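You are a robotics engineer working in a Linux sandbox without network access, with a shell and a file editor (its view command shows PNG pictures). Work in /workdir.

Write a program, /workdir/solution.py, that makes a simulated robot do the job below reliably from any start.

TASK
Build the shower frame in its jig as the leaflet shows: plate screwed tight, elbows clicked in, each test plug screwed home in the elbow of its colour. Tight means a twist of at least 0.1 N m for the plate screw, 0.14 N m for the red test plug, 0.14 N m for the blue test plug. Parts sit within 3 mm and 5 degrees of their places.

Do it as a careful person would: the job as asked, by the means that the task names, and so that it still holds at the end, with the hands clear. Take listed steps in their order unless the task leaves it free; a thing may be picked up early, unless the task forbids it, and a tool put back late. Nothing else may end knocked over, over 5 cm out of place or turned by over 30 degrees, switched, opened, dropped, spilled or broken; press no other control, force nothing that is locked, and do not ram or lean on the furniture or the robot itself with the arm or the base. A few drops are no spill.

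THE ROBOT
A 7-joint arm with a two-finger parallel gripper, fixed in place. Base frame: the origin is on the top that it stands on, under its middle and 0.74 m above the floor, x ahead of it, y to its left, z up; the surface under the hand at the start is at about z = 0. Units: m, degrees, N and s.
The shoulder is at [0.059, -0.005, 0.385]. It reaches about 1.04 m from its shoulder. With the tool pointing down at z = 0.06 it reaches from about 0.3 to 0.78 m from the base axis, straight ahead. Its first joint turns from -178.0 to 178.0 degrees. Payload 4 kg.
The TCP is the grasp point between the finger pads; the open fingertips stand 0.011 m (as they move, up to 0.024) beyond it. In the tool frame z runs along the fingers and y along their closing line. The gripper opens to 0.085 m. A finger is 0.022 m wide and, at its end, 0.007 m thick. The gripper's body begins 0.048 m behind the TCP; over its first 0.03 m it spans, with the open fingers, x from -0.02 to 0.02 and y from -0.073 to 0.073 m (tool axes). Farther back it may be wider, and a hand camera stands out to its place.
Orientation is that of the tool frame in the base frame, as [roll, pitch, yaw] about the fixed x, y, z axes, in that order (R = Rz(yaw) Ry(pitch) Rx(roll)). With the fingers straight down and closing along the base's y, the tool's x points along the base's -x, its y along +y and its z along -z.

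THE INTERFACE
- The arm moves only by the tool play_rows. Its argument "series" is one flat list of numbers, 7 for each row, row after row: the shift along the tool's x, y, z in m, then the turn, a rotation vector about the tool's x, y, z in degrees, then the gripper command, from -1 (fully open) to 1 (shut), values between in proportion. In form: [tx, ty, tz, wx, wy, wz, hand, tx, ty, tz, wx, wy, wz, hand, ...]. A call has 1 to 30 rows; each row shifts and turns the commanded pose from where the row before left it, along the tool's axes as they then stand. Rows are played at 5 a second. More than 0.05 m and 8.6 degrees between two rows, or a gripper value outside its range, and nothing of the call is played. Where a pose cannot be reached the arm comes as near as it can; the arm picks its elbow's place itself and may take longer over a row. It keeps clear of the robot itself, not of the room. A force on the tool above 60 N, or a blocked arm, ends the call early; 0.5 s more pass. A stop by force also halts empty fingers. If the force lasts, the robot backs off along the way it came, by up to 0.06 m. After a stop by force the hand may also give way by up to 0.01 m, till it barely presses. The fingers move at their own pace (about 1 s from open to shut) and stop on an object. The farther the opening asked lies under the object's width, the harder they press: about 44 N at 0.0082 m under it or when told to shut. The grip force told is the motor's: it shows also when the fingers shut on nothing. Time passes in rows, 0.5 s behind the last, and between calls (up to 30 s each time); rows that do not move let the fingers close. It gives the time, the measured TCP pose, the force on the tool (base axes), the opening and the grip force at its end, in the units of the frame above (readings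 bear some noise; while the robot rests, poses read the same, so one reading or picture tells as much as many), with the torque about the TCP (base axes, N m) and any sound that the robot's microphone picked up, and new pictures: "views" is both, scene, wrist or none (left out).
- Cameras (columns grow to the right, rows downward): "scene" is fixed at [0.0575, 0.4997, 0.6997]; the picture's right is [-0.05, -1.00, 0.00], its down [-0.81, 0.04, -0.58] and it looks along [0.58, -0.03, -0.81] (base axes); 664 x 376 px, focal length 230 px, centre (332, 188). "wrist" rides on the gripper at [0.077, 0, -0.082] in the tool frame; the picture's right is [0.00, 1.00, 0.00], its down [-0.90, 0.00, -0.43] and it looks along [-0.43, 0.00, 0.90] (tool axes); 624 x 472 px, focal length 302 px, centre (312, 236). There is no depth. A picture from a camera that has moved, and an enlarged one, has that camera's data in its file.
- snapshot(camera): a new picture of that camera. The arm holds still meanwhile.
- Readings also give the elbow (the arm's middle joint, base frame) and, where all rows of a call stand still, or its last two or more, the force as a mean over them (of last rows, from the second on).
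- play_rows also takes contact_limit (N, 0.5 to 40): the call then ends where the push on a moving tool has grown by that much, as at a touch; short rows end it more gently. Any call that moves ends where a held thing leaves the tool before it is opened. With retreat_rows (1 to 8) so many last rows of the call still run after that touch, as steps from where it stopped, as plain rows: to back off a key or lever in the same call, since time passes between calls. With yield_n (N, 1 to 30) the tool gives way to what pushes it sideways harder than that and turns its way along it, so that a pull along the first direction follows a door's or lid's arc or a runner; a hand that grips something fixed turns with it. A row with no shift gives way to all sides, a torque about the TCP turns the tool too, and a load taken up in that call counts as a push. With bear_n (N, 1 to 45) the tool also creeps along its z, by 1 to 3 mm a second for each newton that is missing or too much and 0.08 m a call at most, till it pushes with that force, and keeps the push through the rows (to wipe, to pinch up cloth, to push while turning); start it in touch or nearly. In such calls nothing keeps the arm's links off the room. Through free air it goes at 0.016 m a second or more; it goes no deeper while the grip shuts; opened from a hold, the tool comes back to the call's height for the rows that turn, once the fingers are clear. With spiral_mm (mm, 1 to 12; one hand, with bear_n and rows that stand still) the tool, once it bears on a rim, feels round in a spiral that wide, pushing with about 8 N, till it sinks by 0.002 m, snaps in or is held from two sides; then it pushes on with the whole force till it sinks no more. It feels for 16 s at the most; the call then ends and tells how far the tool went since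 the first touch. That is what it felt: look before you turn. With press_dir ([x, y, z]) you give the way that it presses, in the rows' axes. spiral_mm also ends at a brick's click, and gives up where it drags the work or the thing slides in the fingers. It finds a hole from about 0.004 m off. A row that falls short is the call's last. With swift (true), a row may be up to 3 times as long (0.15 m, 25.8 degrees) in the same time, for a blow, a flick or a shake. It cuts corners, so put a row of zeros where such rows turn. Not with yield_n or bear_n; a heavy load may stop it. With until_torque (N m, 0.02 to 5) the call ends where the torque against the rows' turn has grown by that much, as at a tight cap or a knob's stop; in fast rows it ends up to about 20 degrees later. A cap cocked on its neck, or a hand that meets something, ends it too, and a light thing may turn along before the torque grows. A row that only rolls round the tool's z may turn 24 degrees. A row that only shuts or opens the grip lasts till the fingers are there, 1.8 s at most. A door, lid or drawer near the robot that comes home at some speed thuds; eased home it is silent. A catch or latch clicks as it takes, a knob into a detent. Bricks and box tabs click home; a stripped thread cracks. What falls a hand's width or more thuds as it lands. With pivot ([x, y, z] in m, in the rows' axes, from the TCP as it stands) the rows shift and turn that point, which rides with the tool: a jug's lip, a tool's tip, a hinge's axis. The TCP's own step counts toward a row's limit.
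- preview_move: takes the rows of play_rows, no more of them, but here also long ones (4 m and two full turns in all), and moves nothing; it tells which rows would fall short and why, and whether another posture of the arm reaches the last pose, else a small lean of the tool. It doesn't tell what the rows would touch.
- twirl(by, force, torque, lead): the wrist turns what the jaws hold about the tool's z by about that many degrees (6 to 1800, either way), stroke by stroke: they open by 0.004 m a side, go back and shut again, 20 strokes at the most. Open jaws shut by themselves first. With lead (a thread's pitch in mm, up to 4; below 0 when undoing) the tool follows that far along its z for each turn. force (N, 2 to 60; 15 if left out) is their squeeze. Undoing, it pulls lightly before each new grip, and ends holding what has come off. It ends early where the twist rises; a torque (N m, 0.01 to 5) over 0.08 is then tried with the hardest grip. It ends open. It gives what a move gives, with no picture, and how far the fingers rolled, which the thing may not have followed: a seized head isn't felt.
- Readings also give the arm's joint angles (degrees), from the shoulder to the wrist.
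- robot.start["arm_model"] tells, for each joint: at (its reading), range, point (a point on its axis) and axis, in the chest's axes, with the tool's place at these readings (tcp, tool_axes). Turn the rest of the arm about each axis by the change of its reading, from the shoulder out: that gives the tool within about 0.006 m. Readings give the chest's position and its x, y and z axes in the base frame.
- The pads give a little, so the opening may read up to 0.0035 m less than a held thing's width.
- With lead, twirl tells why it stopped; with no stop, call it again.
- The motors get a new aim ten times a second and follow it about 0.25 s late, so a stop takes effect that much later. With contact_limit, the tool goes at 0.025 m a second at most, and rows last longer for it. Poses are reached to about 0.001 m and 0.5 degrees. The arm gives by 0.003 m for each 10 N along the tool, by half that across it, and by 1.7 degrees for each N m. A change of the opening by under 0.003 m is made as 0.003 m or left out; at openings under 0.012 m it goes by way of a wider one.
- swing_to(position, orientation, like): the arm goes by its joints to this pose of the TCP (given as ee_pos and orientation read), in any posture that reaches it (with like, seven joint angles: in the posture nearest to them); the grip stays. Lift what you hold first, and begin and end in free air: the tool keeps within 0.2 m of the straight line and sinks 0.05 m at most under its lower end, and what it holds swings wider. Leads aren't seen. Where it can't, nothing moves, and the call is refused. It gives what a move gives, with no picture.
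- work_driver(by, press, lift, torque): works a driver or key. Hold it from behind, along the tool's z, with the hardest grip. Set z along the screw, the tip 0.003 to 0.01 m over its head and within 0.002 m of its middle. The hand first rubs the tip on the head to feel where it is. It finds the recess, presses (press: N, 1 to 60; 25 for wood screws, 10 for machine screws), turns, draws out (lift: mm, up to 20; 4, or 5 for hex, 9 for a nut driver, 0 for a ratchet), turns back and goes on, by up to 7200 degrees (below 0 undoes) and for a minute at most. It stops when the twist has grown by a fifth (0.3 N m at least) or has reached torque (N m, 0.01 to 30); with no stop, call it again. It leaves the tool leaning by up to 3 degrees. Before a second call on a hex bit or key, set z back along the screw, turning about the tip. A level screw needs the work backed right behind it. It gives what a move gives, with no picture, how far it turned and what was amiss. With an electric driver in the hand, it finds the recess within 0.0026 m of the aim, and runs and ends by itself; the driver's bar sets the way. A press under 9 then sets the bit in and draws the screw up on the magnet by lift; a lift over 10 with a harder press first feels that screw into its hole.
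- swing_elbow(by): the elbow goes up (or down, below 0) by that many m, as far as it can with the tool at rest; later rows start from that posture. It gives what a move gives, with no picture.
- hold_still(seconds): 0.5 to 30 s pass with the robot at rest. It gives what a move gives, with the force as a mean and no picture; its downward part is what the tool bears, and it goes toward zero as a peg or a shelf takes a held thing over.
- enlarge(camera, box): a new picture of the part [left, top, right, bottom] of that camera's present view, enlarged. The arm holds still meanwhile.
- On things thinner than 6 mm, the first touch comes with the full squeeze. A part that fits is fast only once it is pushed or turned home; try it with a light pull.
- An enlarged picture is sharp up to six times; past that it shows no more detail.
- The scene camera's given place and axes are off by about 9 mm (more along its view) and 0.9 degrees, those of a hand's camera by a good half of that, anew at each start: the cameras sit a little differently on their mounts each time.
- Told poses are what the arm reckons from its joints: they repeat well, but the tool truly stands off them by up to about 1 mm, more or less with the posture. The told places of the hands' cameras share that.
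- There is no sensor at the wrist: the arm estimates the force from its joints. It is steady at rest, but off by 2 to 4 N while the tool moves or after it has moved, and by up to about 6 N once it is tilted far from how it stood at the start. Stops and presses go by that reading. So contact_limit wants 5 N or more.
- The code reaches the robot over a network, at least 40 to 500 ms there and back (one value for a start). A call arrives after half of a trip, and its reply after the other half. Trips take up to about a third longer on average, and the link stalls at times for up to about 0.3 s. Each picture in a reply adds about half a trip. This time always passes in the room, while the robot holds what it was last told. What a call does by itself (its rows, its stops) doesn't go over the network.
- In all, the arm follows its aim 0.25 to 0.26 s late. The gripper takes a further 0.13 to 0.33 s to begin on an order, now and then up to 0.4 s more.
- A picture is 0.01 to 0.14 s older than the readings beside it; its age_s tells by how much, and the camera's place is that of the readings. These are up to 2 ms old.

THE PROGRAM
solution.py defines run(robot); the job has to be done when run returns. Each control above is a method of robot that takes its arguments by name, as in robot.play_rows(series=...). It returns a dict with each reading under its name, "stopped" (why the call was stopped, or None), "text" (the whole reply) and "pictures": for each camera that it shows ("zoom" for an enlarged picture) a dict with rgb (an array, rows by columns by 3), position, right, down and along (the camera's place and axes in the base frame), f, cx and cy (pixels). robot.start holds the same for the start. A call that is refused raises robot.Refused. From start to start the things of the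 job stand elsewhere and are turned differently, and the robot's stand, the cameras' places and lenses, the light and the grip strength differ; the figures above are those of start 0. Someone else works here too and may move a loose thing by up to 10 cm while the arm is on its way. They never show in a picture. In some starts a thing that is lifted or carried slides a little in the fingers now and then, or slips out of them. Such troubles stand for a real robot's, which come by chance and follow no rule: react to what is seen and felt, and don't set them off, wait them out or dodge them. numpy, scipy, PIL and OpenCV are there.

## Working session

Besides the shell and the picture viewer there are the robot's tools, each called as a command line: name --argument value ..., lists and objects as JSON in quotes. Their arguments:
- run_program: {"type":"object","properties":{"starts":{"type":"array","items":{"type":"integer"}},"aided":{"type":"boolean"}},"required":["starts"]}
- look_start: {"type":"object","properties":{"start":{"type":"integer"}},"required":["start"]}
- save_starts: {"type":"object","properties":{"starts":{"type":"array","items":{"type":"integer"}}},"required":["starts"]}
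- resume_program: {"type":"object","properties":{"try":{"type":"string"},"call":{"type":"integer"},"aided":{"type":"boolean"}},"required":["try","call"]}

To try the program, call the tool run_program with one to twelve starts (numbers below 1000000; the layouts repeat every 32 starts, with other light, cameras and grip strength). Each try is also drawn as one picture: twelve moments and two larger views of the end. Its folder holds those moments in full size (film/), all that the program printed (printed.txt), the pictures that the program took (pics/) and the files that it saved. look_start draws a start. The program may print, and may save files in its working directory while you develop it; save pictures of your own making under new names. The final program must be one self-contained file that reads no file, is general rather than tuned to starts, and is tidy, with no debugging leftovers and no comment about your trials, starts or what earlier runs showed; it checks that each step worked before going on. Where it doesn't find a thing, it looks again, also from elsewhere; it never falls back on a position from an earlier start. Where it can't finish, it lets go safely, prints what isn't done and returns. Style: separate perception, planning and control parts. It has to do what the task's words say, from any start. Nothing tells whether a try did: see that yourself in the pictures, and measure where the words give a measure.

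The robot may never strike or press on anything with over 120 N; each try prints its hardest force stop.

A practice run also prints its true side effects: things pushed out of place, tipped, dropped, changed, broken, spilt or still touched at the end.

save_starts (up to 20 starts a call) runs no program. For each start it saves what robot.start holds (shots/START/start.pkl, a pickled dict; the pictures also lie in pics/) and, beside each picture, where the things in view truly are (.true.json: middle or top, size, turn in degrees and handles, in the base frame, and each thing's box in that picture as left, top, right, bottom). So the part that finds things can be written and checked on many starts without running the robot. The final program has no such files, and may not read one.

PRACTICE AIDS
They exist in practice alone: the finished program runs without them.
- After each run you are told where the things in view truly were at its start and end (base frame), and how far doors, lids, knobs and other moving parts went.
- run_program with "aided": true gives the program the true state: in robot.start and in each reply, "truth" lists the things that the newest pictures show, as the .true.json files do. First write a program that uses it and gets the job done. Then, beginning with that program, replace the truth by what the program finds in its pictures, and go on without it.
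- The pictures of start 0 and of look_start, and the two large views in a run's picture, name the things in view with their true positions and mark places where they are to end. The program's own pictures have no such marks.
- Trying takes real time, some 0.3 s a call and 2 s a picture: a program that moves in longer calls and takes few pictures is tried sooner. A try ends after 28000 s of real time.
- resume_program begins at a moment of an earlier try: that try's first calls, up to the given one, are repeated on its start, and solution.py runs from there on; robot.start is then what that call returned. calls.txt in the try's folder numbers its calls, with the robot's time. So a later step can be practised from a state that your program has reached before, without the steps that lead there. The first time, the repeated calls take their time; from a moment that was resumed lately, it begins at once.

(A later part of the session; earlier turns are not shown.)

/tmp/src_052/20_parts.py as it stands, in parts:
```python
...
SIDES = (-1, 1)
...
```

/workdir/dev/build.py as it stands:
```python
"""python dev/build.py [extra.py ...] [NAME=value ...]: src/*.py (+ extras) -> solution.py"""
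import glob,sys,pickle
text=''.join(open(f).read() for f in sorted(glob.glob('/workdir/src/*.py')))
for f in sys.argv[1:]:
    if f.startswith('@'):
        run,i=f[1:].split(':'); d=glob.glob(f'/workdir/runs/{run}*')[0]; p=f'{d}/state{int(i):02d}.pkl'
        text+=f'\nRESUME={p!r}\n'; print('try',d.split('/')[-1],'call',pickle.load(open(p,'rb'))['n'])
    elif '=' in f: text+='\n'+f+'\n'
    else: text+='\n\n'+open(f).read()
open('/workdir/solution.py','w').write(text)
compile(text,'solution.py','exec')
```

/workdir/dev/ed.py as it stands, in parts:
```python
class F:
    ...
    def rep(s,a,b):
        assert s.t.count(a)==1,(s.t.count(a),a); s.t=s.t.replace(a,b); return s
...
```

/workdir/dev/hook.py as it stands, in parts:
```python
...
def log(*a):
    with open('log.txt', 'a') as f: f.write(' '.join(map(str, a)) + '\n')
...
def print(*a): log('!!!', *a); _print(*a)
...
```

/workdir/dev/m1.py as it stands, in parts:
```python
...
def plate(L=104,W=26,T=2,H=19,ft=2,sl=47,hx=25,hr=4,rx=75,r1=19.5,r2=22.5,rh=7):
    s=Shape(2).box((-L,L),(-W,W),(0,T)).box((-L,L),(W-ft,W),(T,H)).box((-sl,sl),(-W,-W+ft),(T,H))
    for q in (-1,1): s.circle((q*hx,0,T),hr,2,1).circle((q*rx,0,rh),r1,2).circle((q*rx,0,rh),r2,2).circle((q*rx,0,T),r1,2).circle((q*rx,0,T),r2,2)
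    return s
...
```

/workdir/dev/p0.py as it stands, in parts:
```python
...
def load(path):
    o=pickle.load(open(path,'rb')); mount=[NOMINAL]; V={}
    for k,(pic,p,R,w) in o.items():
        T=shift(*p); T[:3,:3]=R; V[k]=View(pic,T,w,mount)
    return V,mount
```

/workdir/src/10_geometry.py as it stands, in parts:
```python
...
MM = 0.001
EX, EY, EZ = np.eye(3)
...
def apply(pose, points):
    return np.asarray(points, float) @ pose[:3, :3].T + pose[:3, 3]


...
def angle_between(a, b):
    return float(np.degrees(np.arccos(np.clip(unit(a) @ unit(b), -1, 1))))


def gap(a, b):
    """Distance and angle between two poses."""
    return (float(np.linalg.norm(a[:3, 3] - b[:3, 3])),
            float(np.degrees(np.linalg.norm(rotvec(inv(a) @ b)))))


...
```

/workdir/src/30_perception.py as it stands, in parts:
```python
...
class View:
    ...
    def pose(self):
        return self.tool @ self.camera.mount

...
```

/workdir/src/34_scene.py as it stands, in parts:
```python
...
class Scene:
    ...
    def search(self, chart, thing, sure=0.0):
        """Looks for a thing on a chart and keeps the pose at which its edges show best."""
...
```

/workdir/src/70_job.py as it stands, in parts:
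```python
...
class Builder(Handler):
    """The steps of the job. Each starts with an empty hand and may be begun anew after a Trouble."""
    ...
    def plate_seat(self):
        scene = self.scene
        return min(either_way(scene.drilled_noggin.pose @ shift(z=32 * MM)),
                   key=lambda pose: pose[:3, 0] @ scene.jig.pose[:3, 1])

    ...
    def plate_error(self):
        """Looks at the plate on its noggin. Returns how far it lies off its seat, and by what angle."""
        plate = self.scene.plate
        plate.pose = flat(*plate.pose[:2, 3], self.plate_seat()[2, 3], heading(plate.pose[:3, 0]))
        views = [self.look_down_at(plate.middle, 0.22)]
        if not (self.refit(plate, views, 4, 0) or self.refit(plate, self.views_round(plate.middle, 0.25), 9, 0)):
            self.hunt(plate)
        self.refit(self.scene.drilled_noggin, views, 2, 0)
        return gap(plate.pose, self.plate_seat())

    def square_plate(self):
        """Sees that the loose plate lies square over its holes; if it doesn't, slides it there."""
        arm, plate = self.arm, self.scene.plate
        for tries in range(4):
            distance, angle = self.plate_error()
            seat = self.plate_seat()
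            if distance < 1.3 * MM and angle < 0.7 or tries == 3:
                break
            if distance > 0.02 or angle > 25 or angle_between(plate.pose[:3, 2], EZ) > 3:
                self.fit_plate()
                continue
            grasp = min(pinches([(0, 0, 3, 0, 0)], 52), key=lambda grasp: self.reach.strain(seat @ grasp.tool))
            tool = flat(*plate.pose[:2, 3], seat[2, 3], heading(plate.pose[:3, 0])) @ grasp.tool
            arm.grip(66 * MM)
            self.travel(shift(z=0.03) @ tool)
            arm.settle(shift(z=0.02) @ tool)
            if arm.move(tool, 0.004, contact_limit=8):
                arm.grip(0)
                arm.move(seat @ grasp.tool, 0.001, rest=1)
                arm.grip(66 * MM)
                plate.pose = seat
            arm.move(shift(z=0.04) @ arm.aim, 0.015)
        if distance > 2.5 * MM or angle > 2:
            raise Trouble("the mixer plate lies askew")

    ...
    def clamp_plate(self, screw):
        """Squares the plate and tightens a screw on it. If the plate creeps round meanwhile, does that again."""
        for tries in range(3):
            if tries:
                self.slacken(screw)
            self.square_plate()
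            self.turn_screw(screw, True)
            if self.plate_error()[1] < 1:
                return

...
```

run_program --starts '[204,205,206,207,208,209,210,211,212,213]'

```text
start 204: the program ran to its end; ended at 1680 s after 880 calls; force stops 0; side effects: none; picture: runs/058_start204/film.png
truly, at the start (base frame, m): housed stud middle [0.275, 0.544, 0.032], turned 6.0 degrees; housed stud middle [0.311, -0.178, 0.032], turned 8.0 degrees; drilled noggin middle [0.342, 0.411, 0.016], turned -3.0 degrees; clip noggin middle [0.331, 0.31, 0.029], turned 0.0 degrees; mixer plate middle [0.48, 0.156, 0.01], turned -96.0 degrees; plate screw middle [0.386, -0.348, 0.004], turned -42.0 degrees; red elbow tail middle [0.257, -0.304, 0.02], turned -88.0 degrees; red test plug middle [0.439, -0.414, 0.019], turned 108.0 degrees; plate screw middle [0.518, -0.181, 0.004], turned 176.0 degrees; blue elbow tail middle [0.269, -0.245, 0.02], turned -90.0 degrees; blue test plug middle [0.477, -0.267, 0.019], turned 73.0 degrees; leaflet middle [0.634, 0.065, 0.133], turned -90.0 degrees
truly, at the end (base frame, m): housed stud middle [0.296, 0.201, 0.047], turned 0.0 degrees; housed stud middle [0.296, -0.069, 0.047], turned 0.0 degrees; drilled noggin middle [0.356, 0.066, 0.062], turned 90.0 degrees; clip noggin middle [0.236, 0.066, 0.075], turned 90.0 degrees; mixer plate middle [0.356, 0.066, 0.087], turned -90.0 degrees; plate screw middle [0.356, 0.091, 0.075], turned -78.0 degrees; red elbow tail middle [0.275, 0.14, 0.101], turned -90.0 degrees; red test plug middle [0.356, 0.141, 0.129], turned 120.0 degrees; plate screw middle [0.356, 0.041, 0.075], turned -49.0 degrees; blue elbow tail middle [0.275, -0.009, 0.101],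 turned -91.0 degrees; blue test plug middle [0.356, -0.01, 0.129], turned 90.0 degrees; leaflet middle [0.634, 0.065, 0.133], turned -90.0 degrees
the shower frame is built

start 205: the program ran to its end; ended at 1779 s after 874 calls; force stops 0; side effects: none; picture: runs/058_start205/film.png
truly, at the start (base frame, m): housed stud middle [0.293, 0.672, 0.032], turned -37.0 degrees; housed stud middle [0.312, -0.037, 0.032], turned 179.0 degrees; drilled noggin middle [0.253, 0.525, 0.016], turned -6.0 degrees; clip noggin middle [0.267, 0.392, 0.029], turned 0.0 degrees; mixer plate middle [0.484, 0.211, 0.01], turned -84.0 degrees; red elbow tail middle [0.238, -0.224, 0.02], turned -96.0 degrees; red test plug middle [0.529, -0.097, 0.019], turned 113.0 degrees; blue elbow tail middle [0.203, -0.132, 0.02], turned -108.0 degrees; blue test plug middle [0.37, -0.162, 0.019], turned 170.0 degrees; leaflet middle [0.634, 0.165, 0.133], turned -90.0 degrees
truly, at the end (base frame, m): housed stud middle [0.295, 0.301, 0.047], turned 180.0 degrees; housed stud middle [0.295, 0.03, 0.047], turned 180.0 degrees; drilled noggin middle [0.355, 0.165, 0.062], turned 90.0 degrees; clip noggin middle [0.235, 0.165, 0.075], turned 90.0 degrees; mixer plate middle [0.355, 0.164, 0.088], turned -90.0 degrees; plate screw middle [0.355, 0.14, 0.075], turned 61.0 degrees; red elbow tail middle [0.273, 0.24, 0.101], turned -90.0 degrees; red test plug middle [0.354, 0.239, 0.129], turned 150.0 degrees; plate screw middle [0.355, 0.19, 0.075], turned 31.0 degrees; blue elbow tail middle [0.274, 0.09, 0.101], turned -91.0 degrees; blue test plug middle [0.355, 0.089, 0.129], turned 121.0 degrees; leaflet middle [0.634, 0.165, 0.133], turned -90.0 degrees
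the shower frame is built

start 206: the program ran to its end; ended at 2035 s after 946 calls; force stops 0; side effects: none; picture: runs/058_start206/film.png
truly, at the start (base frame, m): housed stud middle [0.333, 0.618, 0.032], turned 164.0 degrees; housed stud middle [0.264, -0.073, 0.032], turned 7.0 degrees; drilled noggin middle [0.373, 0.488, 0.016], turned 3.0 degrees; clip noggin middle [0.34, 0.396, 0.029], turned -172.0 degrees; mixer plate middle [0.474, 0.231, 0.01], turned -89.0 degrees; plate screw middle [0.419, -0.069, 0.004], turned 105.0 degrees; red elbow tail middle [0.249, -0.212, 0.02], turned -96.0 degrees; red test plug middle [0.414, -0.164, 0.019], turned -36.0 degrees; plate screw middle [0.476, 0.097, 0.004], turned -117.0 degrees; blue elbow tail middle [0.268, -0.142, 0.02], turned -90.0 degrees; blue test plug middle [0.5, -0.185, 0.019], turned 30.0 degrees; leaflet middle [0.625, 0.103, 0.133], turned -90.0 degrees
truly, at the end (base frame, m): housed stud middle [0.296, 0.301, 0.047], turned 180.0 degrees; housed stud middle [0.296, 0.031, 0.047], turned 0.0 degrees; drilled noggin middle [0.356, 0.166, 0.062], turned 90.0 degrees; clip noggin middle [0.236, 0.166, 0.075], turned -90.0 degrees; mixer plate middle [0.355, 0.166, 0.087], turned -91.0 degrees; plate screw middle [0.356, 0.141, 0.075], turned 94.0 degrees; red elbow tail middle [0.275, 0.241, 0.101], turned -90.0 degrees; red test plug middle [0.356, 0.241, 0.129], turned -31.0 degrees; plate screw middle [0.356, 0.191, 0.075], turned 95.0 degrees; blue elbow tail middle [0.273, 0.09, 0.101], turned -90.0 degrees; blue test plug middle [0.354, 0.091, 0.129], turned 0.0 degrees; leaflet middle [0.625, 0.103, 0.133], turned -90.0 degrees
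the shower frame is built

start 207: the program ran to its end; ended at 1824 s after 914 calls; force stops 0; side effects: none; picture: runs/058_start207/film.png
truly, at the start (base frame, m): housed stud middle [0.213, 0.549, 0.032], turned -112.0 degrees; housed stud middle [0.232, -0.177, 0.032], turned 0.0 degrees; drilled noggin middle [0.303, 0.389, 0.016], turned 0.0 degrees; clip noggin middle [0.315, 0.298, 0.029], turned -4.0 degrees; mixer plate middle [0.475, 0.113, 0.01], turned -93.0 degrees; red elbow tail middle [0.236, -0.323, 0.02], turned -84.0 degrees; red test plug middle [0.447, -0.16, 0.019], turned -159.0 degrees; blue elbow tail middle [0.258, -0.248, 0.02], turned -85.0 degrees; blue test plug middle [0.496, -0.236, 0.019], turned -150.0 degrees; leaflet middle [0.624, 0.077, 0.133], turned -92.0 degrees
truly, at the end (base frame, m): housed stud middle [0.296, 0.2, 0.047], turned -180.0 degrees; housed stud middle [0.295, -0.07, 0.047], turned 0.0 degrees; drilled noggin middle [0.356, 0.066, 0.062], turned 90.0 degrees; clip noggin middle [0.235, 0.065, 0.075], turned -90.0 degrees; mixer plate middle [0.356, 0.065, 0.088], turned -90.0 degrees; plate screw middle [0.356, 0.091, 0.075], turned -98.0 degrees; red elbow tail middle [0.275, 0.14, 0.101], turned -90.0 degrees; red test plug middle [0.356, 0.14, 0.129], turned 180.0 degrees; plate screw middle [0.355, 0.041, 0.075], turned -99.0 degrees; blue elbow tail middle [0.275, -0.01, 0.101], turned -90.0 degrees; blue test plug middle [0.356, -0.01, 0.129], turned 180.0 degrees; leaflet middle [0.624, 0.077, 0.133], turned -92.0 degrees
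the shower frame is built

start 208: the program ran to its end; ended at 2139 s after 985 calls; force stops 0; side effects: none; picture: runs/058_start208/film.png
truly, at the start (base frame, m): housed stud middle [0.283, 0.704, 0.032], turned -172.0 degrees; housed stud middle [0.266, -0.036, 0.032], turned 4.0 degrees; drilled noggin middle [0.377, 0.557, 0.016], turned -173.0 degrees; clip noggin middle [0.261, 0.448, 0.029], turned -174.0 degrees; mixer plate middle [0.475, 0.284, 0.01], turned -95.0 degrees; plate screw middle [0.463, 0.151, 0.004], turned 17.0 degrees; red elbow tail middle [0.326, -0.164, 0.02], turned 92.0 degrees; red test plug middle [0.44, -0.091, 0.019], turned 158.0 degrees; blue elbow tail middle [0.241, -0.104, 0.02], turned -92.0 degrees; blue test plug middle [0.45, -0.231, 0.019], turned -166.0 degrees; leaflet middle [0.626, 0.173, 0.133], turned -90.0 degrees
truly, at the end (base frame, m): housed stud middle [0.295, 0.351, 0.047], turned 180.0 degrees; housed stud middle [0.295, 0.081, 0.047], turned 0.0 degrees; drilled noggin middle [0.355, 0.216, 0.062], turned -90.0 degrees; clip noggin middle [0.235, 0.216, 0.075], turned -90.0 degrees; mixer plate middle [0.355, 0.215, 0.088], turned -90.0 degrees; plate screw middle [0.355, 0.191, 0.075], turned -91.0 degrees; red elbow tail middle [0.274, 0.291, 0.101], turned -91.0 degrees; red test plug middle [0.355, 0.29, 0.129], turned 151.0 degrees; plate screw middle [0.355, 0.241, 0.075], turned -52.0 degrees; blue elbow tail middle [0.274, 0.141, 0.101], turned -90.0 degrees; blue test plug middle [0.355, 0.14, 0.129], turned 180.0 degrees; leaflet middle [0.626, 0.173, 0.133], turned -90.0 degrees
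blue elbow clicked in: the blue elbow has left the fingers
the shower frame is built

start 209: the program ran to its end; ended at 1811 s after 950 calls; force stops 0; side effects: none; picture: runs/058_start209/film.png
truly, at the start (base frame, m): housed stud middle [0.392, 0.673, 0.032], turned 41.0 degrees; housed stud middle [0.29, -0.075, 0.032], turned 3.0 degrees; drilled noggin middle [0.4, 0.526, 0.016], turned -1.0 degrees; clip noggin middle [0.32, 0.413, 0.029], turned -4.0 degrees; mixer plate middle [0.467, 0.22, 0.01], turned -85.0 degrees; plate screw middle [0.574, -0.086, 0.004], turned -21.0 degrees; red elbow tail middle [0.262, -0.219, 0.02], turned -93.0 degrees; red test plug middle [0.438, -0.218, 0.019], turned -159.0 degrees; plate screw middle [0.498, -0.034, 0.004], turned -152.0 degrees; blue elbow tail middle [0.249, -0.14, 0.02], turned -90.0 degrees; blue test plug middle [0.448, -0.058, 0.019], turned -69.0 degrees
truly, at the end (base frame, m): housed stud middle [0.296, 0.3, 0.047], turned 0.0 degrees; housed stud middle [0.295, 0.03, 0.047], turned 0.0 degrees; drilled noggin middle [0.355, 0.165, 0.062], turned 90.0 degrees; clip noggin middle [0.236, 0.165, 0.075], turned 90.0 degrees; mixer plate middle [0.354, 0.166, 0.087], turned -91.0 degrees; plate screw middle [0.355, 0.14, 0.075], turned 13.0 degrees; red elbow tail middle [0.274, 0.24, 0.101], turned -90.0 degrees; red test plug middle [0.355, 0.24, 0.129], turned 179.0 degrees; plate screw middle [0.356, 0.19, 0.075], turned 57.0 degrees; blue elbow tail middle [0.272, 0.09, 0.101], turned -90.0 degrees; blue test plug middle [0.353, 0.09, 0.129], turned -61.0 degrees; leaflet middle [0.634, 0.165, 0.133], turned -90.0 degrees
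the shower frame is built

start 210: the program ran to its end; ended at 1630 s after 866 calls; force stops 0; side effects: none; picture: runs/058_start210/film.png
truly, at the start (base frame, m): housed stud middle [0.146, 0.693, 0.032], turned -171.0 degrees; housed stud middle [0.257, -0.001, 0.032], turned -7.0 degrees; drilled noggin middle [0.244, 0.573, 0.016], turned 15.0 degrees; clip noggin middle [0.307, 0.439, 0.029], turned 7.0 degrees; mixer plate middle [0.494, 0.25, 0.01], turned -89.0 degrees; red elbow tail middle [0.575, -0.159, 0.02], turned 178.0 degrees; red test plug middle [0.51, -0.108, 0.019], turned -119.0 degrees; plate screw middle [0.521, -0.036, 0.004], turned -82.0 degrees; blue elbow tail middle [0.261, -0.124, 0.02], turned -66.0 degrees; blue test plug middle [0.449, -0.012, 0.019], turned -109.0 degrees
truly, at the end (base frame, m): housed stud middle [0.296, 0.351, 0.047], turned 180.0 degrees; housed stud middle [0.295, 0.081, 0.047], turned 0.0 degrees; drilled noggin middle [0.356, 0.216, 0.062], turned 90.0 degrees; clip noggin middle [0.235, 0.216, 0.075], turned -90.0 degrees; mixer plate middle [0.355, 0.216, 0.088], turned -90.0 degrees; plate screw middle [0.356, 0.241, 0.075], turned 32.0 degrees; red elbow tail middle [0.274, 0.291, 0.101], turned -90.0 degrees; red test plug middle [0.355, 0.291, 0.129], turned 179.0 degrees; plate screw middle [0.355, 0.191, 0.075], turned 65.0 degrees; blue elbow tail middle [0.274, 0.141, 0.101], turned -90.0 degrees; blue test plug middle [0.355, 0.141, 0.129], turned 180.0 degrees; leaflet middle [0.634, 0.215, 0.133], turned -90.0 degrees
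the shower frame is built

start 211: the program ran to its end; ended at 2097 s after 1027 calls; force stops 0; side effects: none; picture: runs/058_start211/film.png
truly, at the start (base frame, m): housed stud middle [0.33, 0.56, 0.032], turned 142.0 degrees; housed stud middle [0.233, -0.186, 0.032], turned 3.0 degrees; drilled noggin middle [0.398, 0.403, 0.016], turned -7.0 degrees; clip noggin middle [0.342, 0.303, 0.029], turned -5.0 degrees; mixer plate middle [0.488, 0.14, 0.01], turned -88.0 degrees; red elbow tail middle [0.202, -0.301, 0.02], turned -91.0 degrees; red test plug middle [0.468, -0.4, 0.019], turned -130.0 degrees; blue elbow tail middle [0.269, -0.245, 0.02], turned -90.0 degrees; blue test plug middle [0.496, -0.195, 0.019], turned -132.0 degrees
truly, at the end (base frame, m): housed stud middle [0.296, 0.201, 0.047], turned 0.0 degrees; housed stud middle [0.295, -0.069, 0.047], turned 0.0 degrees; drilled noggin middle [0.355, 0.066, 0.062], turned 90.0 degrees; clip noggin middle [0.235, 0.065, 0.075], turned -90.0 degrees; mixer plate middle [0.355, 0.066, 0.087], turned -90.0 degrees; plate screw middle [0.355, 0.091, 0.075], turned 89.0 degrees; red elbow tail middle [0.274, 0.141, 0.101], turned -90.0 degrees; red test plug middle [0.355, 0.141, 0.129], turned -60.0 degrees; plate screw middle [0.355, 0.041, 0.075], turned -88.0 degrees; blue elbow tail middle [0.274, -0.009, 0.101], turned -89.0 degrees; blue test plug middle [0.355, -0.009, 0.129], turned 180.0 degrees; leaflet middle [0.634, 0.065, 0.133], turned -90.0 degrees
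first plate screw in its insert: the first plate screw has left the fingers
the shower frame is built

start 212: the program ran to its end; ended at 1708 s after 894 calls; force stops 0; side effects: none; picture: runs/058_start212/film.png
truly, at the start (base frame, m): housed stud middle [0.298, 0.662, 0.032], turned 44.0 degrees; housed stud middle [0.264, -0.074, 0.032], turned -5.0 degrees; drilled noggin middle [0.302, 0.503, 0.016], turned -179.0 degrees; clip noggin middle [0.297, 0.404, 0.029], turned -1.0 degrees; mixer plate middle [0.459, 0.226, 0.01], turned -89.0 degrees; plate screw middle [0.472, -0.077, 0.004], turned 24.0 degrees; red elbow tail middle [0.242, -0.202, 0.02], turned -92.0 degrees; red test plug middle [0.482, -0.156, 0.019], turned 88.0 degrees; plate screw middle [0.55, -0.04, 0.004], turned -144.0 degrees; blue elbow tail middle [0.269, -0.145, 0.02], turned -90.0 degrees; blue test plug middle [0.483, -0.217, 0.019], turned -50.0 degrees; orange screwdriver middle [0.252, -0.33, 0.015], turned -10.0 degrees
truly, at the end (base frame, m): housed stud middle [0.296, 0.301, 0.047], turned 0.0 degrees; housed stud middle [0.295, 0.031, 0.047], turned 0.0 degrees; drilled noggin middle [0.356, 0.166, 0.062], turned -90.0 degrees; clip noggin middle [0.236, 0.166, 0.075], turned 90.0 degrees; mixer plate middle [0.355, 0.166, 0.088], turned -90.0 degrees; plate screw middle [0.355, 0.141, 0.075], turned 23.0 degrees; red elbow tail middle [0.275, 0.241, 0.101], turned -90.0 degrees; red test plug middle [0.356, 0.241, 0.129], turned 150.0 degrees; plate screw middle [0.356, 0.191, 0.075], turned 25.0 degrees; blue elbow tail middle [0.274, 0.091, 0.101], turned -90.0 degrees; blue test plug middle [0.355, 0.091, 0.129], turned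 -60.0 degrees; leaflet middle [0.625, 0.215, 0.133], turned -87.0 degrees
the shower frame is built

start 213: the program ran to its end; ended at 1639 s after 883 calls; force stops 0; side effects: none; picture: runs/058_start213/film.png
truly, at the start (base frame, m): housed stud middle [0.594, 0.326, 0.032], turned -17.0 degrees; housed stud middle [0.216, -0.261, 0.032], turned -39.0 degrees; drilled noggin middle [0.58, 0.183, 0.016], turned -45.0 degrees; clip noggin middle [0.458, 0.197, 0.029], turned -42.0 degrees; mixer plate middle [0.497, -0.087, 0.01], turned -129.0 degrees; plate screw middle [0.325, -0.474, 0.004], turned -2.0 degrees; red elbow tail middle [-0.001, -0.243, 0.02], turned -135.0 degrees; red test plug middle [0.186, -0.36, 0.019], turned 105.0 degrees; blue elbow tail middle [0.083, -0.247, 0.02], turned -133.0 degrees; blue test plug middle [0.298, -0.253, 0.019], turned -37.0 degrees; leaflet middle [0.561, -0.264, 0.133], turned -135.0 degrees
truly, at the end (base frame, m): housed stud middle [0.422, 0.074, 0.047], turned -45.0 degrees; housed stud middle [0.23, -0.116, 0.047], turned -45.0 degrees; drilled noggin middle [0.369, -0.063, 0.062], turned 45.0 degrees; clip noggin middle [0.284, 0.021, 0.075], turned 45.0 degrees; mixer plate middle [0.37, -0.063, 0.088], turned -135.0 degrees; plate screw middle [0.351, -0.081, 0.075], turned 10.0 degrees; red elbow tail middle [0.364, 0.047, 0.101], turned -134.0 degrees; red test plug middle [0.423, -0.009, 0.129], turned 90.0 degrees; plate screw middle [0.387, -0.046, 0.075], turned 13.0 degrees; blue elbow tail middle [0.258, -0.059, 0.101], turned -134.0 degrees; blue test plug middle [0.316, -0.116, 0.129], turned -90.0 degrees; leaflet middle [0.561, -0.264, 0.133], turned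 -135.0 degrees
the shower frame is built
```

View /workdir/runs/058_start209/film.png

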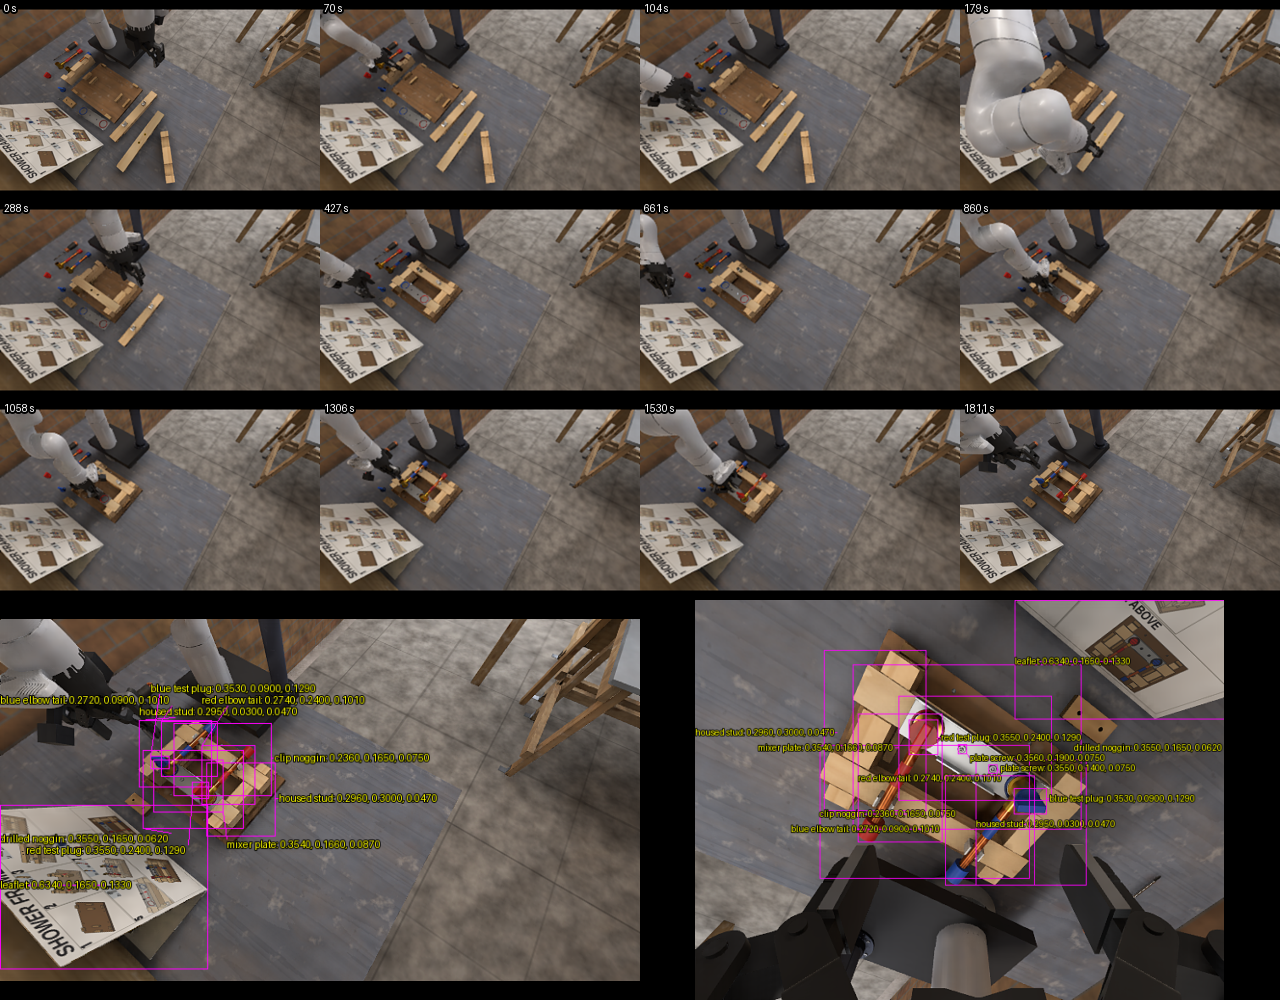

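```bash
cd /workdir; ls runs/058_start209 runs/058_start209/film | head -40; for r in runs/058_start2*; do echo "$r: $(grep -ciE 'leant|thud|crack|pop' $r/calls.txt) $(wc -l < $r/calls.txt)"; done; sed -n '700,703p' runs/058_start209/calls.txt | cut -c1-250
```

```text
runs/058_start209:
calls.txt
film
film.png
pics
printed.txt
solution.py

runs/058_start209/film:
00_0s.png
01_70s.png
02_104s.png
03_179s.png
04_288s.png
05_427s.png
06_661s.png
07_860s.png
08_1058s.png
09_1306s.png
10_1530s.png
11_1811s.png
runs/058_start204: 0 878
runs/058_start205: 0 874
runs/058_start206: 0 945
runs/058_start207: 0 913
runs/058_start208: 0 985
runs/058_start209: 0 947
runs/058_start210: 0 864
runs/058_start211: 0 1026
runs/058_start212: 0 894
runs/058_start213: 0 882
700 1278.9 s snapshot
701 1280.8 s play_rows
702 1283.6 s play_rows
703 1285.6 s play_rows
```

```bash
cd /workdir && cp solution.py dev/good_058.py && cp -r src dev/src_058 && sed -n '/def move/,/def roll/p' src/50_control.py && sed -n '/def plate_shape/,/^$/p;/def jig_shape/,/^$/p' src/20_parts.py && cat dev/hook.py | cut -c1-260 && python - <<'EOF'
import json,glob
f=sorted(glob.glob('/workdir/shots/0/pics/*scene*.true.json'))[0]; d=json.load(open(f))
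print(type(d), [ (t['name'],t.get('centre')) for t in (d if isinstance(d,list) else d.get('things',[]))])
EOF
```

```text
    def move(self, goal, step=0.04, rest=0, **options):
        """Goes to a pose in a straight line."""
        return self.follow(paced([self.aim, goal], step), rest, **options)

    def swing(self, goal, joints):
        """Goes to a pose by the joints, into the posture nearest to the given one. Tells whether it got there."""
        angles = Rotation.from_matrix(goal[:3, :3]).as_euler("xyz", degrees=True)
        self.call("swing_to", position=goal[:3, 3].tolist(), orientation=angles.tolist(), like=joints.tolist())
        if self.stopped or gap(goal, self.pose)[0] > 8 * MM:
            return False
        self.aim = goal
        return True

    def roll(self, degrees, rate=22.5, rest=0, **options):
def jig_shape():
    shape = Shape(4).box((-128, 128), (-182, 182), (0, 15))
    for stud, s in itertools.product((-135, 135), SIDES):
        stop = [(0, 15), (0, 29), (3, 33), (16, 33), (16, 15)]
        shape.prism([(stud + s * (19.8 + a), z) for a, z in stop], 0, -30, 30)
        shape.prism([(s * (110.8 + a), z) for a, z in stop], 1, stud - 19, stud + 19)
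    return shape

def plate_shape():
    """The blue ring lies towards +x, the long flange towards +y."""
    shape = Shape(2.5).box((-103.7, 103.7), (-26, 26), (0, 3))
    return shape.box((-103.7, 103.7), (23.8, 26), (3, 19)).box((-45.3, 45.3), (-26, -23.8), (3, 19))

# ---- development harness (never part of the final program)
import pickle, sys, traceback, os, time, base64, zlib
np.set_printoptions(suppress=True, linewidth=200, precision=2)
RESUME = None
STOP = None
def log(*a):
    with open('log.txt', 'a') as f: f.write(' '.join(map(str, a)) + '\n')
def show(p):
    return f"({p[0,3]*1e3:.1f} {p[1,3]*1e3:.1f} {p[2,3]*1e3:.1f} y{heading(p[:3,0]):.2f} t{angle_between(p[:3,2],EZ):.1f})"
class Spy:
    def __init__(s, robot): s._r = robot; s.start = robot.start; s.Refused = robot.Refused; s.n = 0; s.truth = []
    def __getattr__(s, name):
        def f(**k):
            s.n += 1
            try: r = getattr(s._r, name)(**k)
            except s.Refused as e: log(f'  #{s.n} {name} REFUSED', k, e); s.n -= 1; raise
            if r.get('truth'): s.truth = r['truth']
            if 'ee_pos' in r:
                o = {a: np.round(b).astype(int).tolist() if a == 'like' else b for a, b in k.items() if a not in ('series', 'position', 'orientation')}
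                extra = [l for l in r['text'].splitlines() if l.split(':')[0] not in KNOWN]
                log(f"  #{s.n} {name} {len(k.get('series', []))//7} {o or ''} t{r['time_s']} {np.round(np.array(r['ee_pos'])*1e3,1).tolist()} {r['orientation']} F{r['force']} T{r['torque']} w{r['gripper_width']*1e3:.1f} g{r['gripper_force']:.0f} q{np.round(r['
            elif 'heard' in r or 'heard' in r.get('text', ''): log(f'  #{s.n} {name} heard', r.get('heard'))
            return r
        return f
KNOWN = {'stops so far','time_s','ee_pos','orientation','force','mean force','torque','gripper_width','gripper_force','joint angles','elbow','chest position','chest axes',"joints allow a turn about the tool's z of"}
_fit = fit; FITS = [0]; B = [None]
def fit(shape, pose, views, slack, others=(), frame=None, free=False, effort=9000):
    r = _fit(shape, pose, views, slack, others, frame, free, effort)
    who = sys._getframe(1).f_code.co_name
    if not free and who not in ('<genexpr>', '<listcomp>', 'settled', 'search', 'screw_poses', 'confirm_screw'):
        name = ([t.name for t in B[0].scene.things if t.shape is shape] + ['?'])[0]
        d = inv(pose) @ r.pose; FITS[0] += 1
        if who == 'look_round': log(f' round {name} s{r.support:.2f} n{r.count}')
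        elif len(views) < 5 and r.support > 0.15 or who in ('refit', 'weigh_up'):
            log(f" fit{FITS[0]} {who} {name} s{r.support:.2f} n{r.count} {show(r.pose)} d{d[:3,3]*1e3}{np.degrees(rotvec(d))}")
            pickle.dump((name, pose, r.pose, [(v.picture, v.tool, v.opening, v.load and (v.load.thing.name, v.load.hold)) for v in views], B[0].camera.mount, slack, frame,
                         {t.name: t.pose for t in B[0].scene.things}), open(f'fit{FITS[0]:03d}.pkl', 'wb'))
    return r
_weigh = Handler.weigh_up
def weigh_up(s, view):
    before = s.load.hold
    try: _weigh(s, view)
    finally:
        FITS[0] += 1; t = s.load.thing; d = inv(before) @ s.load.hold; r = _fit(t.shape, view.tool @ s.load.hold, [view], np.zeros(6))
        log(f" fit{FITS[0]} weigh {t.name} s{r.support:.2f} n{r.count} d{d[:3,3]*1e3}{np.degrees(rotvec(d))}")
        pickle.dump((t.name, view.tool @ before, view.tool @ s.load.hold, [(view.picture, view.tool, view.opening, None)], s.camera.mount, None, None, {}), open(f'fit{FITS[0]:03d}.pkl', 'wb'))
Handler.weigh_up = weigh_up
_print = print
def print(*a): log('!!!', *a); _print(*a)
_same = looks_the_same
def looks_the_same(*a):
    r = _same(*a); log('  same', r); return r
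_hunt = Looker.hunt; HUNTS = [0]
def truth_of(spy, thing):
    return [f"{t['name']} {t['centre']} {t['yaw']} t{t['tilt']};" for t in spy.truth if t['name'].split()[-1] in thing.name or 'tail' in t['name'] and 'elbow' in thing.name]
def hunt(s, thing):
    log(' hunt', thing.name, thing.pose is not None and show(thing.pose))
    try: _hunt(s, thing)
    finally: log('  truth', *truth_of(s.arm.robot, thing))
    log(' found', show(thing.pose), 'middle', thing.middle * 1e3)
Looker.hunt = hunt
def dump_views(kind, scene, thing, views, *args):
    args = args[:2]
    HUNTS[0] += 1; log(f'  {kind} hunt{HUNTS[0]:02d}', *args)
    pickle.dump((kind, thing.name, args, [(v.picture, v.tool, v.opening) for v in views], views[0].camera.mount, {t.name: t.pose for t in scene.things},
                 scene.level, scene.bench_colour, thing.colours, B[0].arm.robot.truth), open(f'hunt{HUNTS[0]:02d}.pkl', 'wb'))
def spy_on(kind):
    old = getattr(Scene, kind)
    def new(s, views, thing, *args):
        dump_views(kind, s, thing, views, *args); t = time.process_time(); r = old(s, views, thing, *args); log('   ->', r, f'cpu {time.process_time() - t:.0f}'); return r
    setattr(Scene, kind, new)
spy_on('guess'); spy_on('search_anyhow')
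_poses, _confirm = Scene.screw_poses, Scene.confirm_screw
def screw_poses(s, screw, point, view):
    dump_views('screw', s, screw, [view], point); r = _poses(s, screw, point, view); log('   ->', *map(show, r)); return r
def confirm_screw(s, screw, poses, views):
    dump_views('confirm', s, screw, views, poses[0][:3, 3]); r = _confirm(s, screw, poses, views); log(f'   => {r:.2f}', show(screw.pose), *truth_of(B[0].arm.robot, screw)); return r
Scene.screw_poses, Scene.confirm_screw = screw_poses, confirm_screw
def save_state(b, spy, i):
    st = dict(n=spy.n, i=i, mount=b.camera.mount, aim=b.arm.aim, order=b.arm.order, reach=b.reach.__dict__,
              things=[(t.name, t.pose, (t.riding, t.lost, t.colours)) for t in b.scene.things], studs=[t.name for t in b.scene.studs],
              scene={k: getattr(b.scene, k) for k in ('level', 'bench_colour')}, lens=b.first_picture, specks=b.specks,
              load=b.load and (b.load.thing.name, b.load.hold, b.load.width),
              overview=[])
    pickle.dump(st, open(f'state{i:02d}.pkl', 'wb'))
def run(robot):
    spy = Spy(robot); first = 0
    if RESUME:
        st = pickle.load(open(RESUME, 'rb'))
        Reach.__init__ = lambda s, start: s.__dict__.update(st['reach'])
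        spy.start = dict(robot.start, pictures={'wrist': st['lens']})
    b = B[0] = Builder(spy)
    if RESUME:
        spy.n, first = st['n'], st['i']; b.camera.mount, b.arm.aim, b.arm.order = st['mount'], st['aim'], st['order']
        by = {t.name: t for t in b.scene.things}
        for n, p, ip in st['things']:
            by[n].pose = p
            if ip: by[n].riding, by[n].lost, by[n].colours = ip
        b.scene.studs = [by[n] for n in st['studs']]; b.scene.__dict__.update(st['scene'])
        b.overview = [View(p, T, w, b.camera) for p, T, w in st['overview']]
        b.specks = st.get('specks', [])
        if st['load']: b.load = Load(by[st['load'][0]], *st['load'][1:])
    try:
        for i, (name, step) in enumerate(b.steps()):
            if i < first: continue
            if i: save_state(b, spy, i)
            if i == STOP: break
            log(f'=== {i} {name} (call {spy.n}, cpu {time.process_time():.0f})'); ok = b.attempt(name, step)
            log(f'  truth', *[f"{t['name']} {t['centre']} {t['yaw']} t{t['tilt']};" for t in spy.truth])
            if not ok: raise Trouble('GAVE UP ' + name)
            if i == 0:
                pickle.dump([(v.picture, v.tool, v.opening) for v in b.overview], open('survey.pkl', 'wb'))
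                log('level', b.scene.level, *[f'\n   {t.name} {show(t.pose) if t.pose is not None else None}' for t in b.scene.things])
        else: save_state(b, spy, i + 1); b.withdraw(); _print('BUILT')
    except Exception:
        save_state(b, spy, 99); log(traceback.format_exc()); print(traceback.format_exc().splitlines()[-1])
<class 'dict'> [('housed stud', [0.274, 0.603, 0.032]), ('housed stud', [0.362, -0.053, 0.032]), ('drilled noggin', [0.423, 0.498, 0.016]), ('clip noggin', [0.234, 0.396, 0.029]), ('mixer plate', [0.467, 0.235, 0.01]), ('plate screw', [0.569, -0.085, 0.004]), ('red elbow tail', [0.206, -0.218, 0.02]), ('red test plug', [0.39, -0.211, 0.019]), ('plate screw', [0.429, -0.133, 0.004]), ('blue elbow tail', [0.214, -0.143, 0.02]), ('blue test plug', [0.475, -0.167, 0.019]), ('leaflet', [0.623, 0.16, 0.133])]
```

```bash
cd /workdir && sed -n '/def roll/,$p' src/50_control.py; for r in runs/055_start*; do echo -n "${r: -3}: "; python - "$r" <<'EOF'
import re,sys,math
P=N=None; out=[]; step=0
for l in open(sys.argv[1]+'/log.txt'):
    if l.startswith('==='): step=int(l.split()[1]); out.append(f'|{step}') if 6<=step<=11 else 0
    m=re.search(r'refit (mixer plate|drilled noggin) s\S+ n\d+ \((\S+) (\S+) \S+ y(\S+)',l)
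    if m and 6<=step<=11:
        v=[float(x) for x in m.groups()[1:]]
        if m[1][0]=='m': P=v
        elif P:
            a=(P[2]-v[2]+90)%180-90; c,s=math.cos(math.radians(v[2])),math.sin(math.radians(v[2])); dx,dy=P[0]-v[0],P[1]-v[1]
            al,ac=dx*c+dy*s,-dx*s+dy*c; out.append(f'{math.hypot(al,abs(ac)+75*abs(math.radians(a))):.1f}({al:.1f},{ac:.1f},{a:.1f})'); P=None
print(' '.join(out))
EOF
done
```

```text
    def roll(self, degrees, rate=22.5, rest=0, **options):
        """Turns the hand about its fingers, clockwise as seen from behind, by rate degrees a row at most."""
        count = max(1, int(np.ceil(abs(degrees) / rate)))
        return self.follow([self.aim @ turn(EZ, degrees * (i + 1) / count) for i in range(count)], rest, **options)

    def bear(self, force):
        """Pushes along the fingers with a force for a moment."""
        self.call("play_rows", series=[0, 0, 0, 0, 0, 0, self.order] * 7, bear_n=force)

    def trust_readings(self):
        """At rest in free air, draws the reckoned aim towards the pose that is read."""
        share = np.clip(gap(self.aim, self.pose)[0] / (1.5 * MM), 0.25, 0.9)
        position = blend(self.aim, self.pose, share)[:3, 3]
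        self.aim = blend(self.aim, self.pose, 0.3)
        self.aim[:3, 3] = position

    def settle(self, goal):
        """Goes to a pose in free air, a second time if it lands beside it."""
        for _ in range(3):
            self.move(goal, 0.008, rest=1)
            self.trust_readings()
            if np.hypot(*(goal - self.pose)[:2, 3]) < 0.7 * MM:
                return

    def grip(self, opening):
        order = float(np.clip(1 - 2 * opening / FULL_OPENING, -1, 1))
        if order != self.order or abs(opening - self.opening) > 2 * MM:
            self.order = order
            self.follow([], rest=1)

    def call(self, control, **arguments):
        """Uses a control that moves the arm by itself."""
        self._note(getattr(self.robot, control)(**arguments))
        self.aim = self.pose

    def picture(self, box=None):
        reply = self.robot.snapshot(camera="wrist") if box is None else self.robot.enlarge(camera="wrist", box=box)
        self._listen(reply)
        return reply["pictures"]["wrist" if box is None else "zoom"]

    def _listen(self, reply):
        self.heard += re.findall("[a-z]+", str(reply.get("heard", "")))

    def _note(self, reply):
        self.reply = reply
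        self.pose = shift(*reply["ee_pos"])
        self.pose[:3, :3] = Rotation.from_euler("xyz", reply["orientation"], degrees=True).as_matrix()
        self.opening, self.joints = reply["gripper_width"], np.array(reply["joint angles"], float)
        self.force = np.array(reply.get("mean force", reply["force"]))
        self.stopped = reply.get("stopped")
        self._listen(reply)


def nearest_on(chain, pose):
    """Where on a chain of commanded poses the arm has stopped, or its own pose if that is far off."""
    options = [blend(a, b, share) for a, b in zip(chain, chain[1:]) for share in np.linspace(0, 1, 9)]
    best = min(options, key=lambda option: np.dot(gap(option, pose), (1, MM)))
    return best if np.dot(gap(best, pose), (1, MM)) < 5 * MM else pose
182: |6 1.1(-1.0,-0.2,0.2) |7 0.7(-0.5,-0.3,0.2) |8 |9 |10 3.4(-1.2,-0.0,2.4) 0.7(-0.7,-0.2,-0.0) 0.3(-0.2,-0.2,-0.0) |11
184: |6 0.6(0.0,0.5,-0.0) |7 0.8(-0.3,0.7,0.1) |8 |9 |10 1.4(0.5,-0.7,0.4) 0.8(0.6,0.1,0.3) |11
186: |6 1.1(-0.6,-0.6,-0.2) |7 1.1(-0.5,-0.5,-0.3) |8 |9 |10 3.1(0.4,0.3,-2.2) 0.5(-0.1,-0.3,-0.1) 0.3(-0.2,-0.1,-0.1) |11
189: |6 0.7(-0.1,0.6,-0.1) |7 0.8(-0.3,0.6,-0.1) |8 |9 |10 2.3(-1.3,0.3,1.3) 1.0(0.9,-0.3,-0.0) 1.0(1.0,0.0,-0.1) |11
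198: |6 0.3(0.2,0.2,-0.1) |7 0.7(0.6,0.2,-0.0) |8 |9 |10 3.1(0.2,0.8,1.8) 1.3(1.0,0.8,-0.1) 0.4(-0.3,0.3,0.0) 0.5(-0.4,0.3,0.0) |11
199: |6 1.0(0.5,0.4,0.3) |7 0.9(0.3,0.4,0.3) |8 |9 |10 1.7(0.8,0.1,-1.1) 0.6(-0.1,0.2,0.3) 0.5(-0.3,0.1,0.2) |11
200: |6
201: |6 1.3(1.3,0.2,0.0) 0.7(-0.4,0.4,0.1) |7 0.7(-0.5,0.3,0.2) |8 |9 |10 4.2(-3.5,0.6,1.3) 1.1(1.0,-0.2,0.1) 1.9(1.8,-0.4,0.2) |11
202: |6 0.7(-0.4,-0.3,0.2) |7 0.8(-0.6,-0.3,0.2) |8 |9 |10 0.8(-0.5,0.1,0.4) 0.8(-0.6,-0.0,0.4) |11
203: |6 0.3(-0.2,0.1,0.1) |7 0.3(-0.2,0.1,0.1) |8 |9 |10 0.7(0.1,0.1,0.4) 0.8(0.1,0.2,0.5) |11
```

```bash
cd /workdir/dev; cat > _e.py <<'EOF'
from ed import F
with F('src/70_job.py') as f:
    f.rep('''        """Looks at the plate on its noggin. Returns how far it lies off its seat, and by what angle."""''',
          '''        """Looks at the plate on its noggin. Returns how far the worse of its rings lies off its place."""''')
    f.rep('''        return gap(plate.pose, self.plate_seat())
''','''        rings = [(side * 75 * MM, 0, 0) for side in SIDES]
        return np.linalg.norm(apply(plate.pose, rings) - apply(self.plate_seat(), rings), axis=1).max()
''')
    f.rep('''            distance, angle = self.plate_error()
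            seat = self.plate_seat()
            if distance < 1.3 * MM and angle < 0.7 or tries == 3:
                break
            if distance > 0.02 or angle > 25 or angle_between(plate.pose[:3, 2], EZ) > 3:''','''            error, seat = self.plate_error(), self.plate_seat()
            if error < 1.35 * MM or tries == 3:
                break
            if error > 0.025 or angle_between(plate.pose[:3, 2], EZ) > 3:''')
    f.rep('''        if distance > 2.5 * MM or angle > 2:
''','''        if error > 3.5 * MM:
''')
    f.rep('''            if self.plate_error()[1] < 1:''','''            if self.plate_error() < 1.7 * MM:''')
EOF
python _e.py; cd ..; grep -n "plate_error" src/*.py dev/*.py | grep -v "good_\|cand_\|_e.py"; sed -n '/def plate_error/,/def stand_screw/p' src/70_job.py; cat > dev/plate_log.py <<'EOF'
_pe = Builder.plate_error
def plate_error(s):
    e = _pe(s); log(f' PLATE {e * 1e3:.2f}'); return e
Builder.plate_error = plate_error
EOF
python dev/build.py dev/hook.py dev/plate_log.py
```

```text
src/70_job.py:76:    def plate_error(self):
src/70_job.py:91:            error, seat = self.plate_error(), self.plate_seat()
src/70_job.py:233:            if self.plate_error() < 1.7 * MM:
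dev/slack.py:2:_pe = Builder.plate_error; ONCE = [1]
dev/slack.py:3:def plate_error(s):
dev/slack.py:7:Builder.plate_error = plate_error
    def plate_error(self):
        """Looks at the plate on its noggin. Returns how far the worse of its rings lies off its place."""
        plate = self.scene.plate
        plate.pose = flat(*plate.pose[:2, 3], self.plate_seat()[2, 3], heading(plate.pose[:3, 0]))
        views = [self.look_down_at(plate.middle, 0.22)]
        if not (self.refit(plate, views, 4, 0) or self.refit(plate, self.views_round(plate.middle, 0.25), 9, 0)):
            self.hunt(plate)
        self.refit(self.scene.drilled_noggin, views, 2, 0)
        rings = [(side * 75 * MM, 0, 0) for side in SIDES]
        return np.linalg.norm(apply(plate.pose, rings) - apply(self.plate_seat(), rings), axis=1).max()

    def square_plate(self):
        """Sees that the loose plate lies square over its holes; if it doesn't, slides it there."""
        arm, plate = self.arm, self.scene.plate
        for tries in range(4):
            error, seat = self.plate_error(), self.plate_seat()
            if error < 1.35 * MM or tries == 3:
                break
            if error > 0.025 or angle_between(plate.pose[:3, 2], EZ) > 3:
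                self.fit_plate()
                continue
            grasp = min(pinches([(0, 0, 3, 0, 0)], 52), key=lambda grasp: self.reach.strain(seat @ grasp.tool))
            tool = flat(*plate.pose[:2, 3], seat[2, 3], heading(plate.pose[:3, 0])) @ grasp.tool
            arm.grip(66 * MM)
            self.travel(shift(z=0.03) @ tool)
            arm.settle(shift(z=0.02) @ tool)
            if arm.move(tool, 0.004, contact_limit=8):
                arm.grip(0)
                arm.move(seat @ grasp.tool, 0.001, rest=1)
                arm.grip(66 * MM)
                plate.pose = seat
            arm.move(shift(z=0.04) @ arm.aim, 0.015)
        if error > 3.5 * MM:
            raise Trouble("the mixer plate lies askew")

    def stand_screw(self, screw):
```

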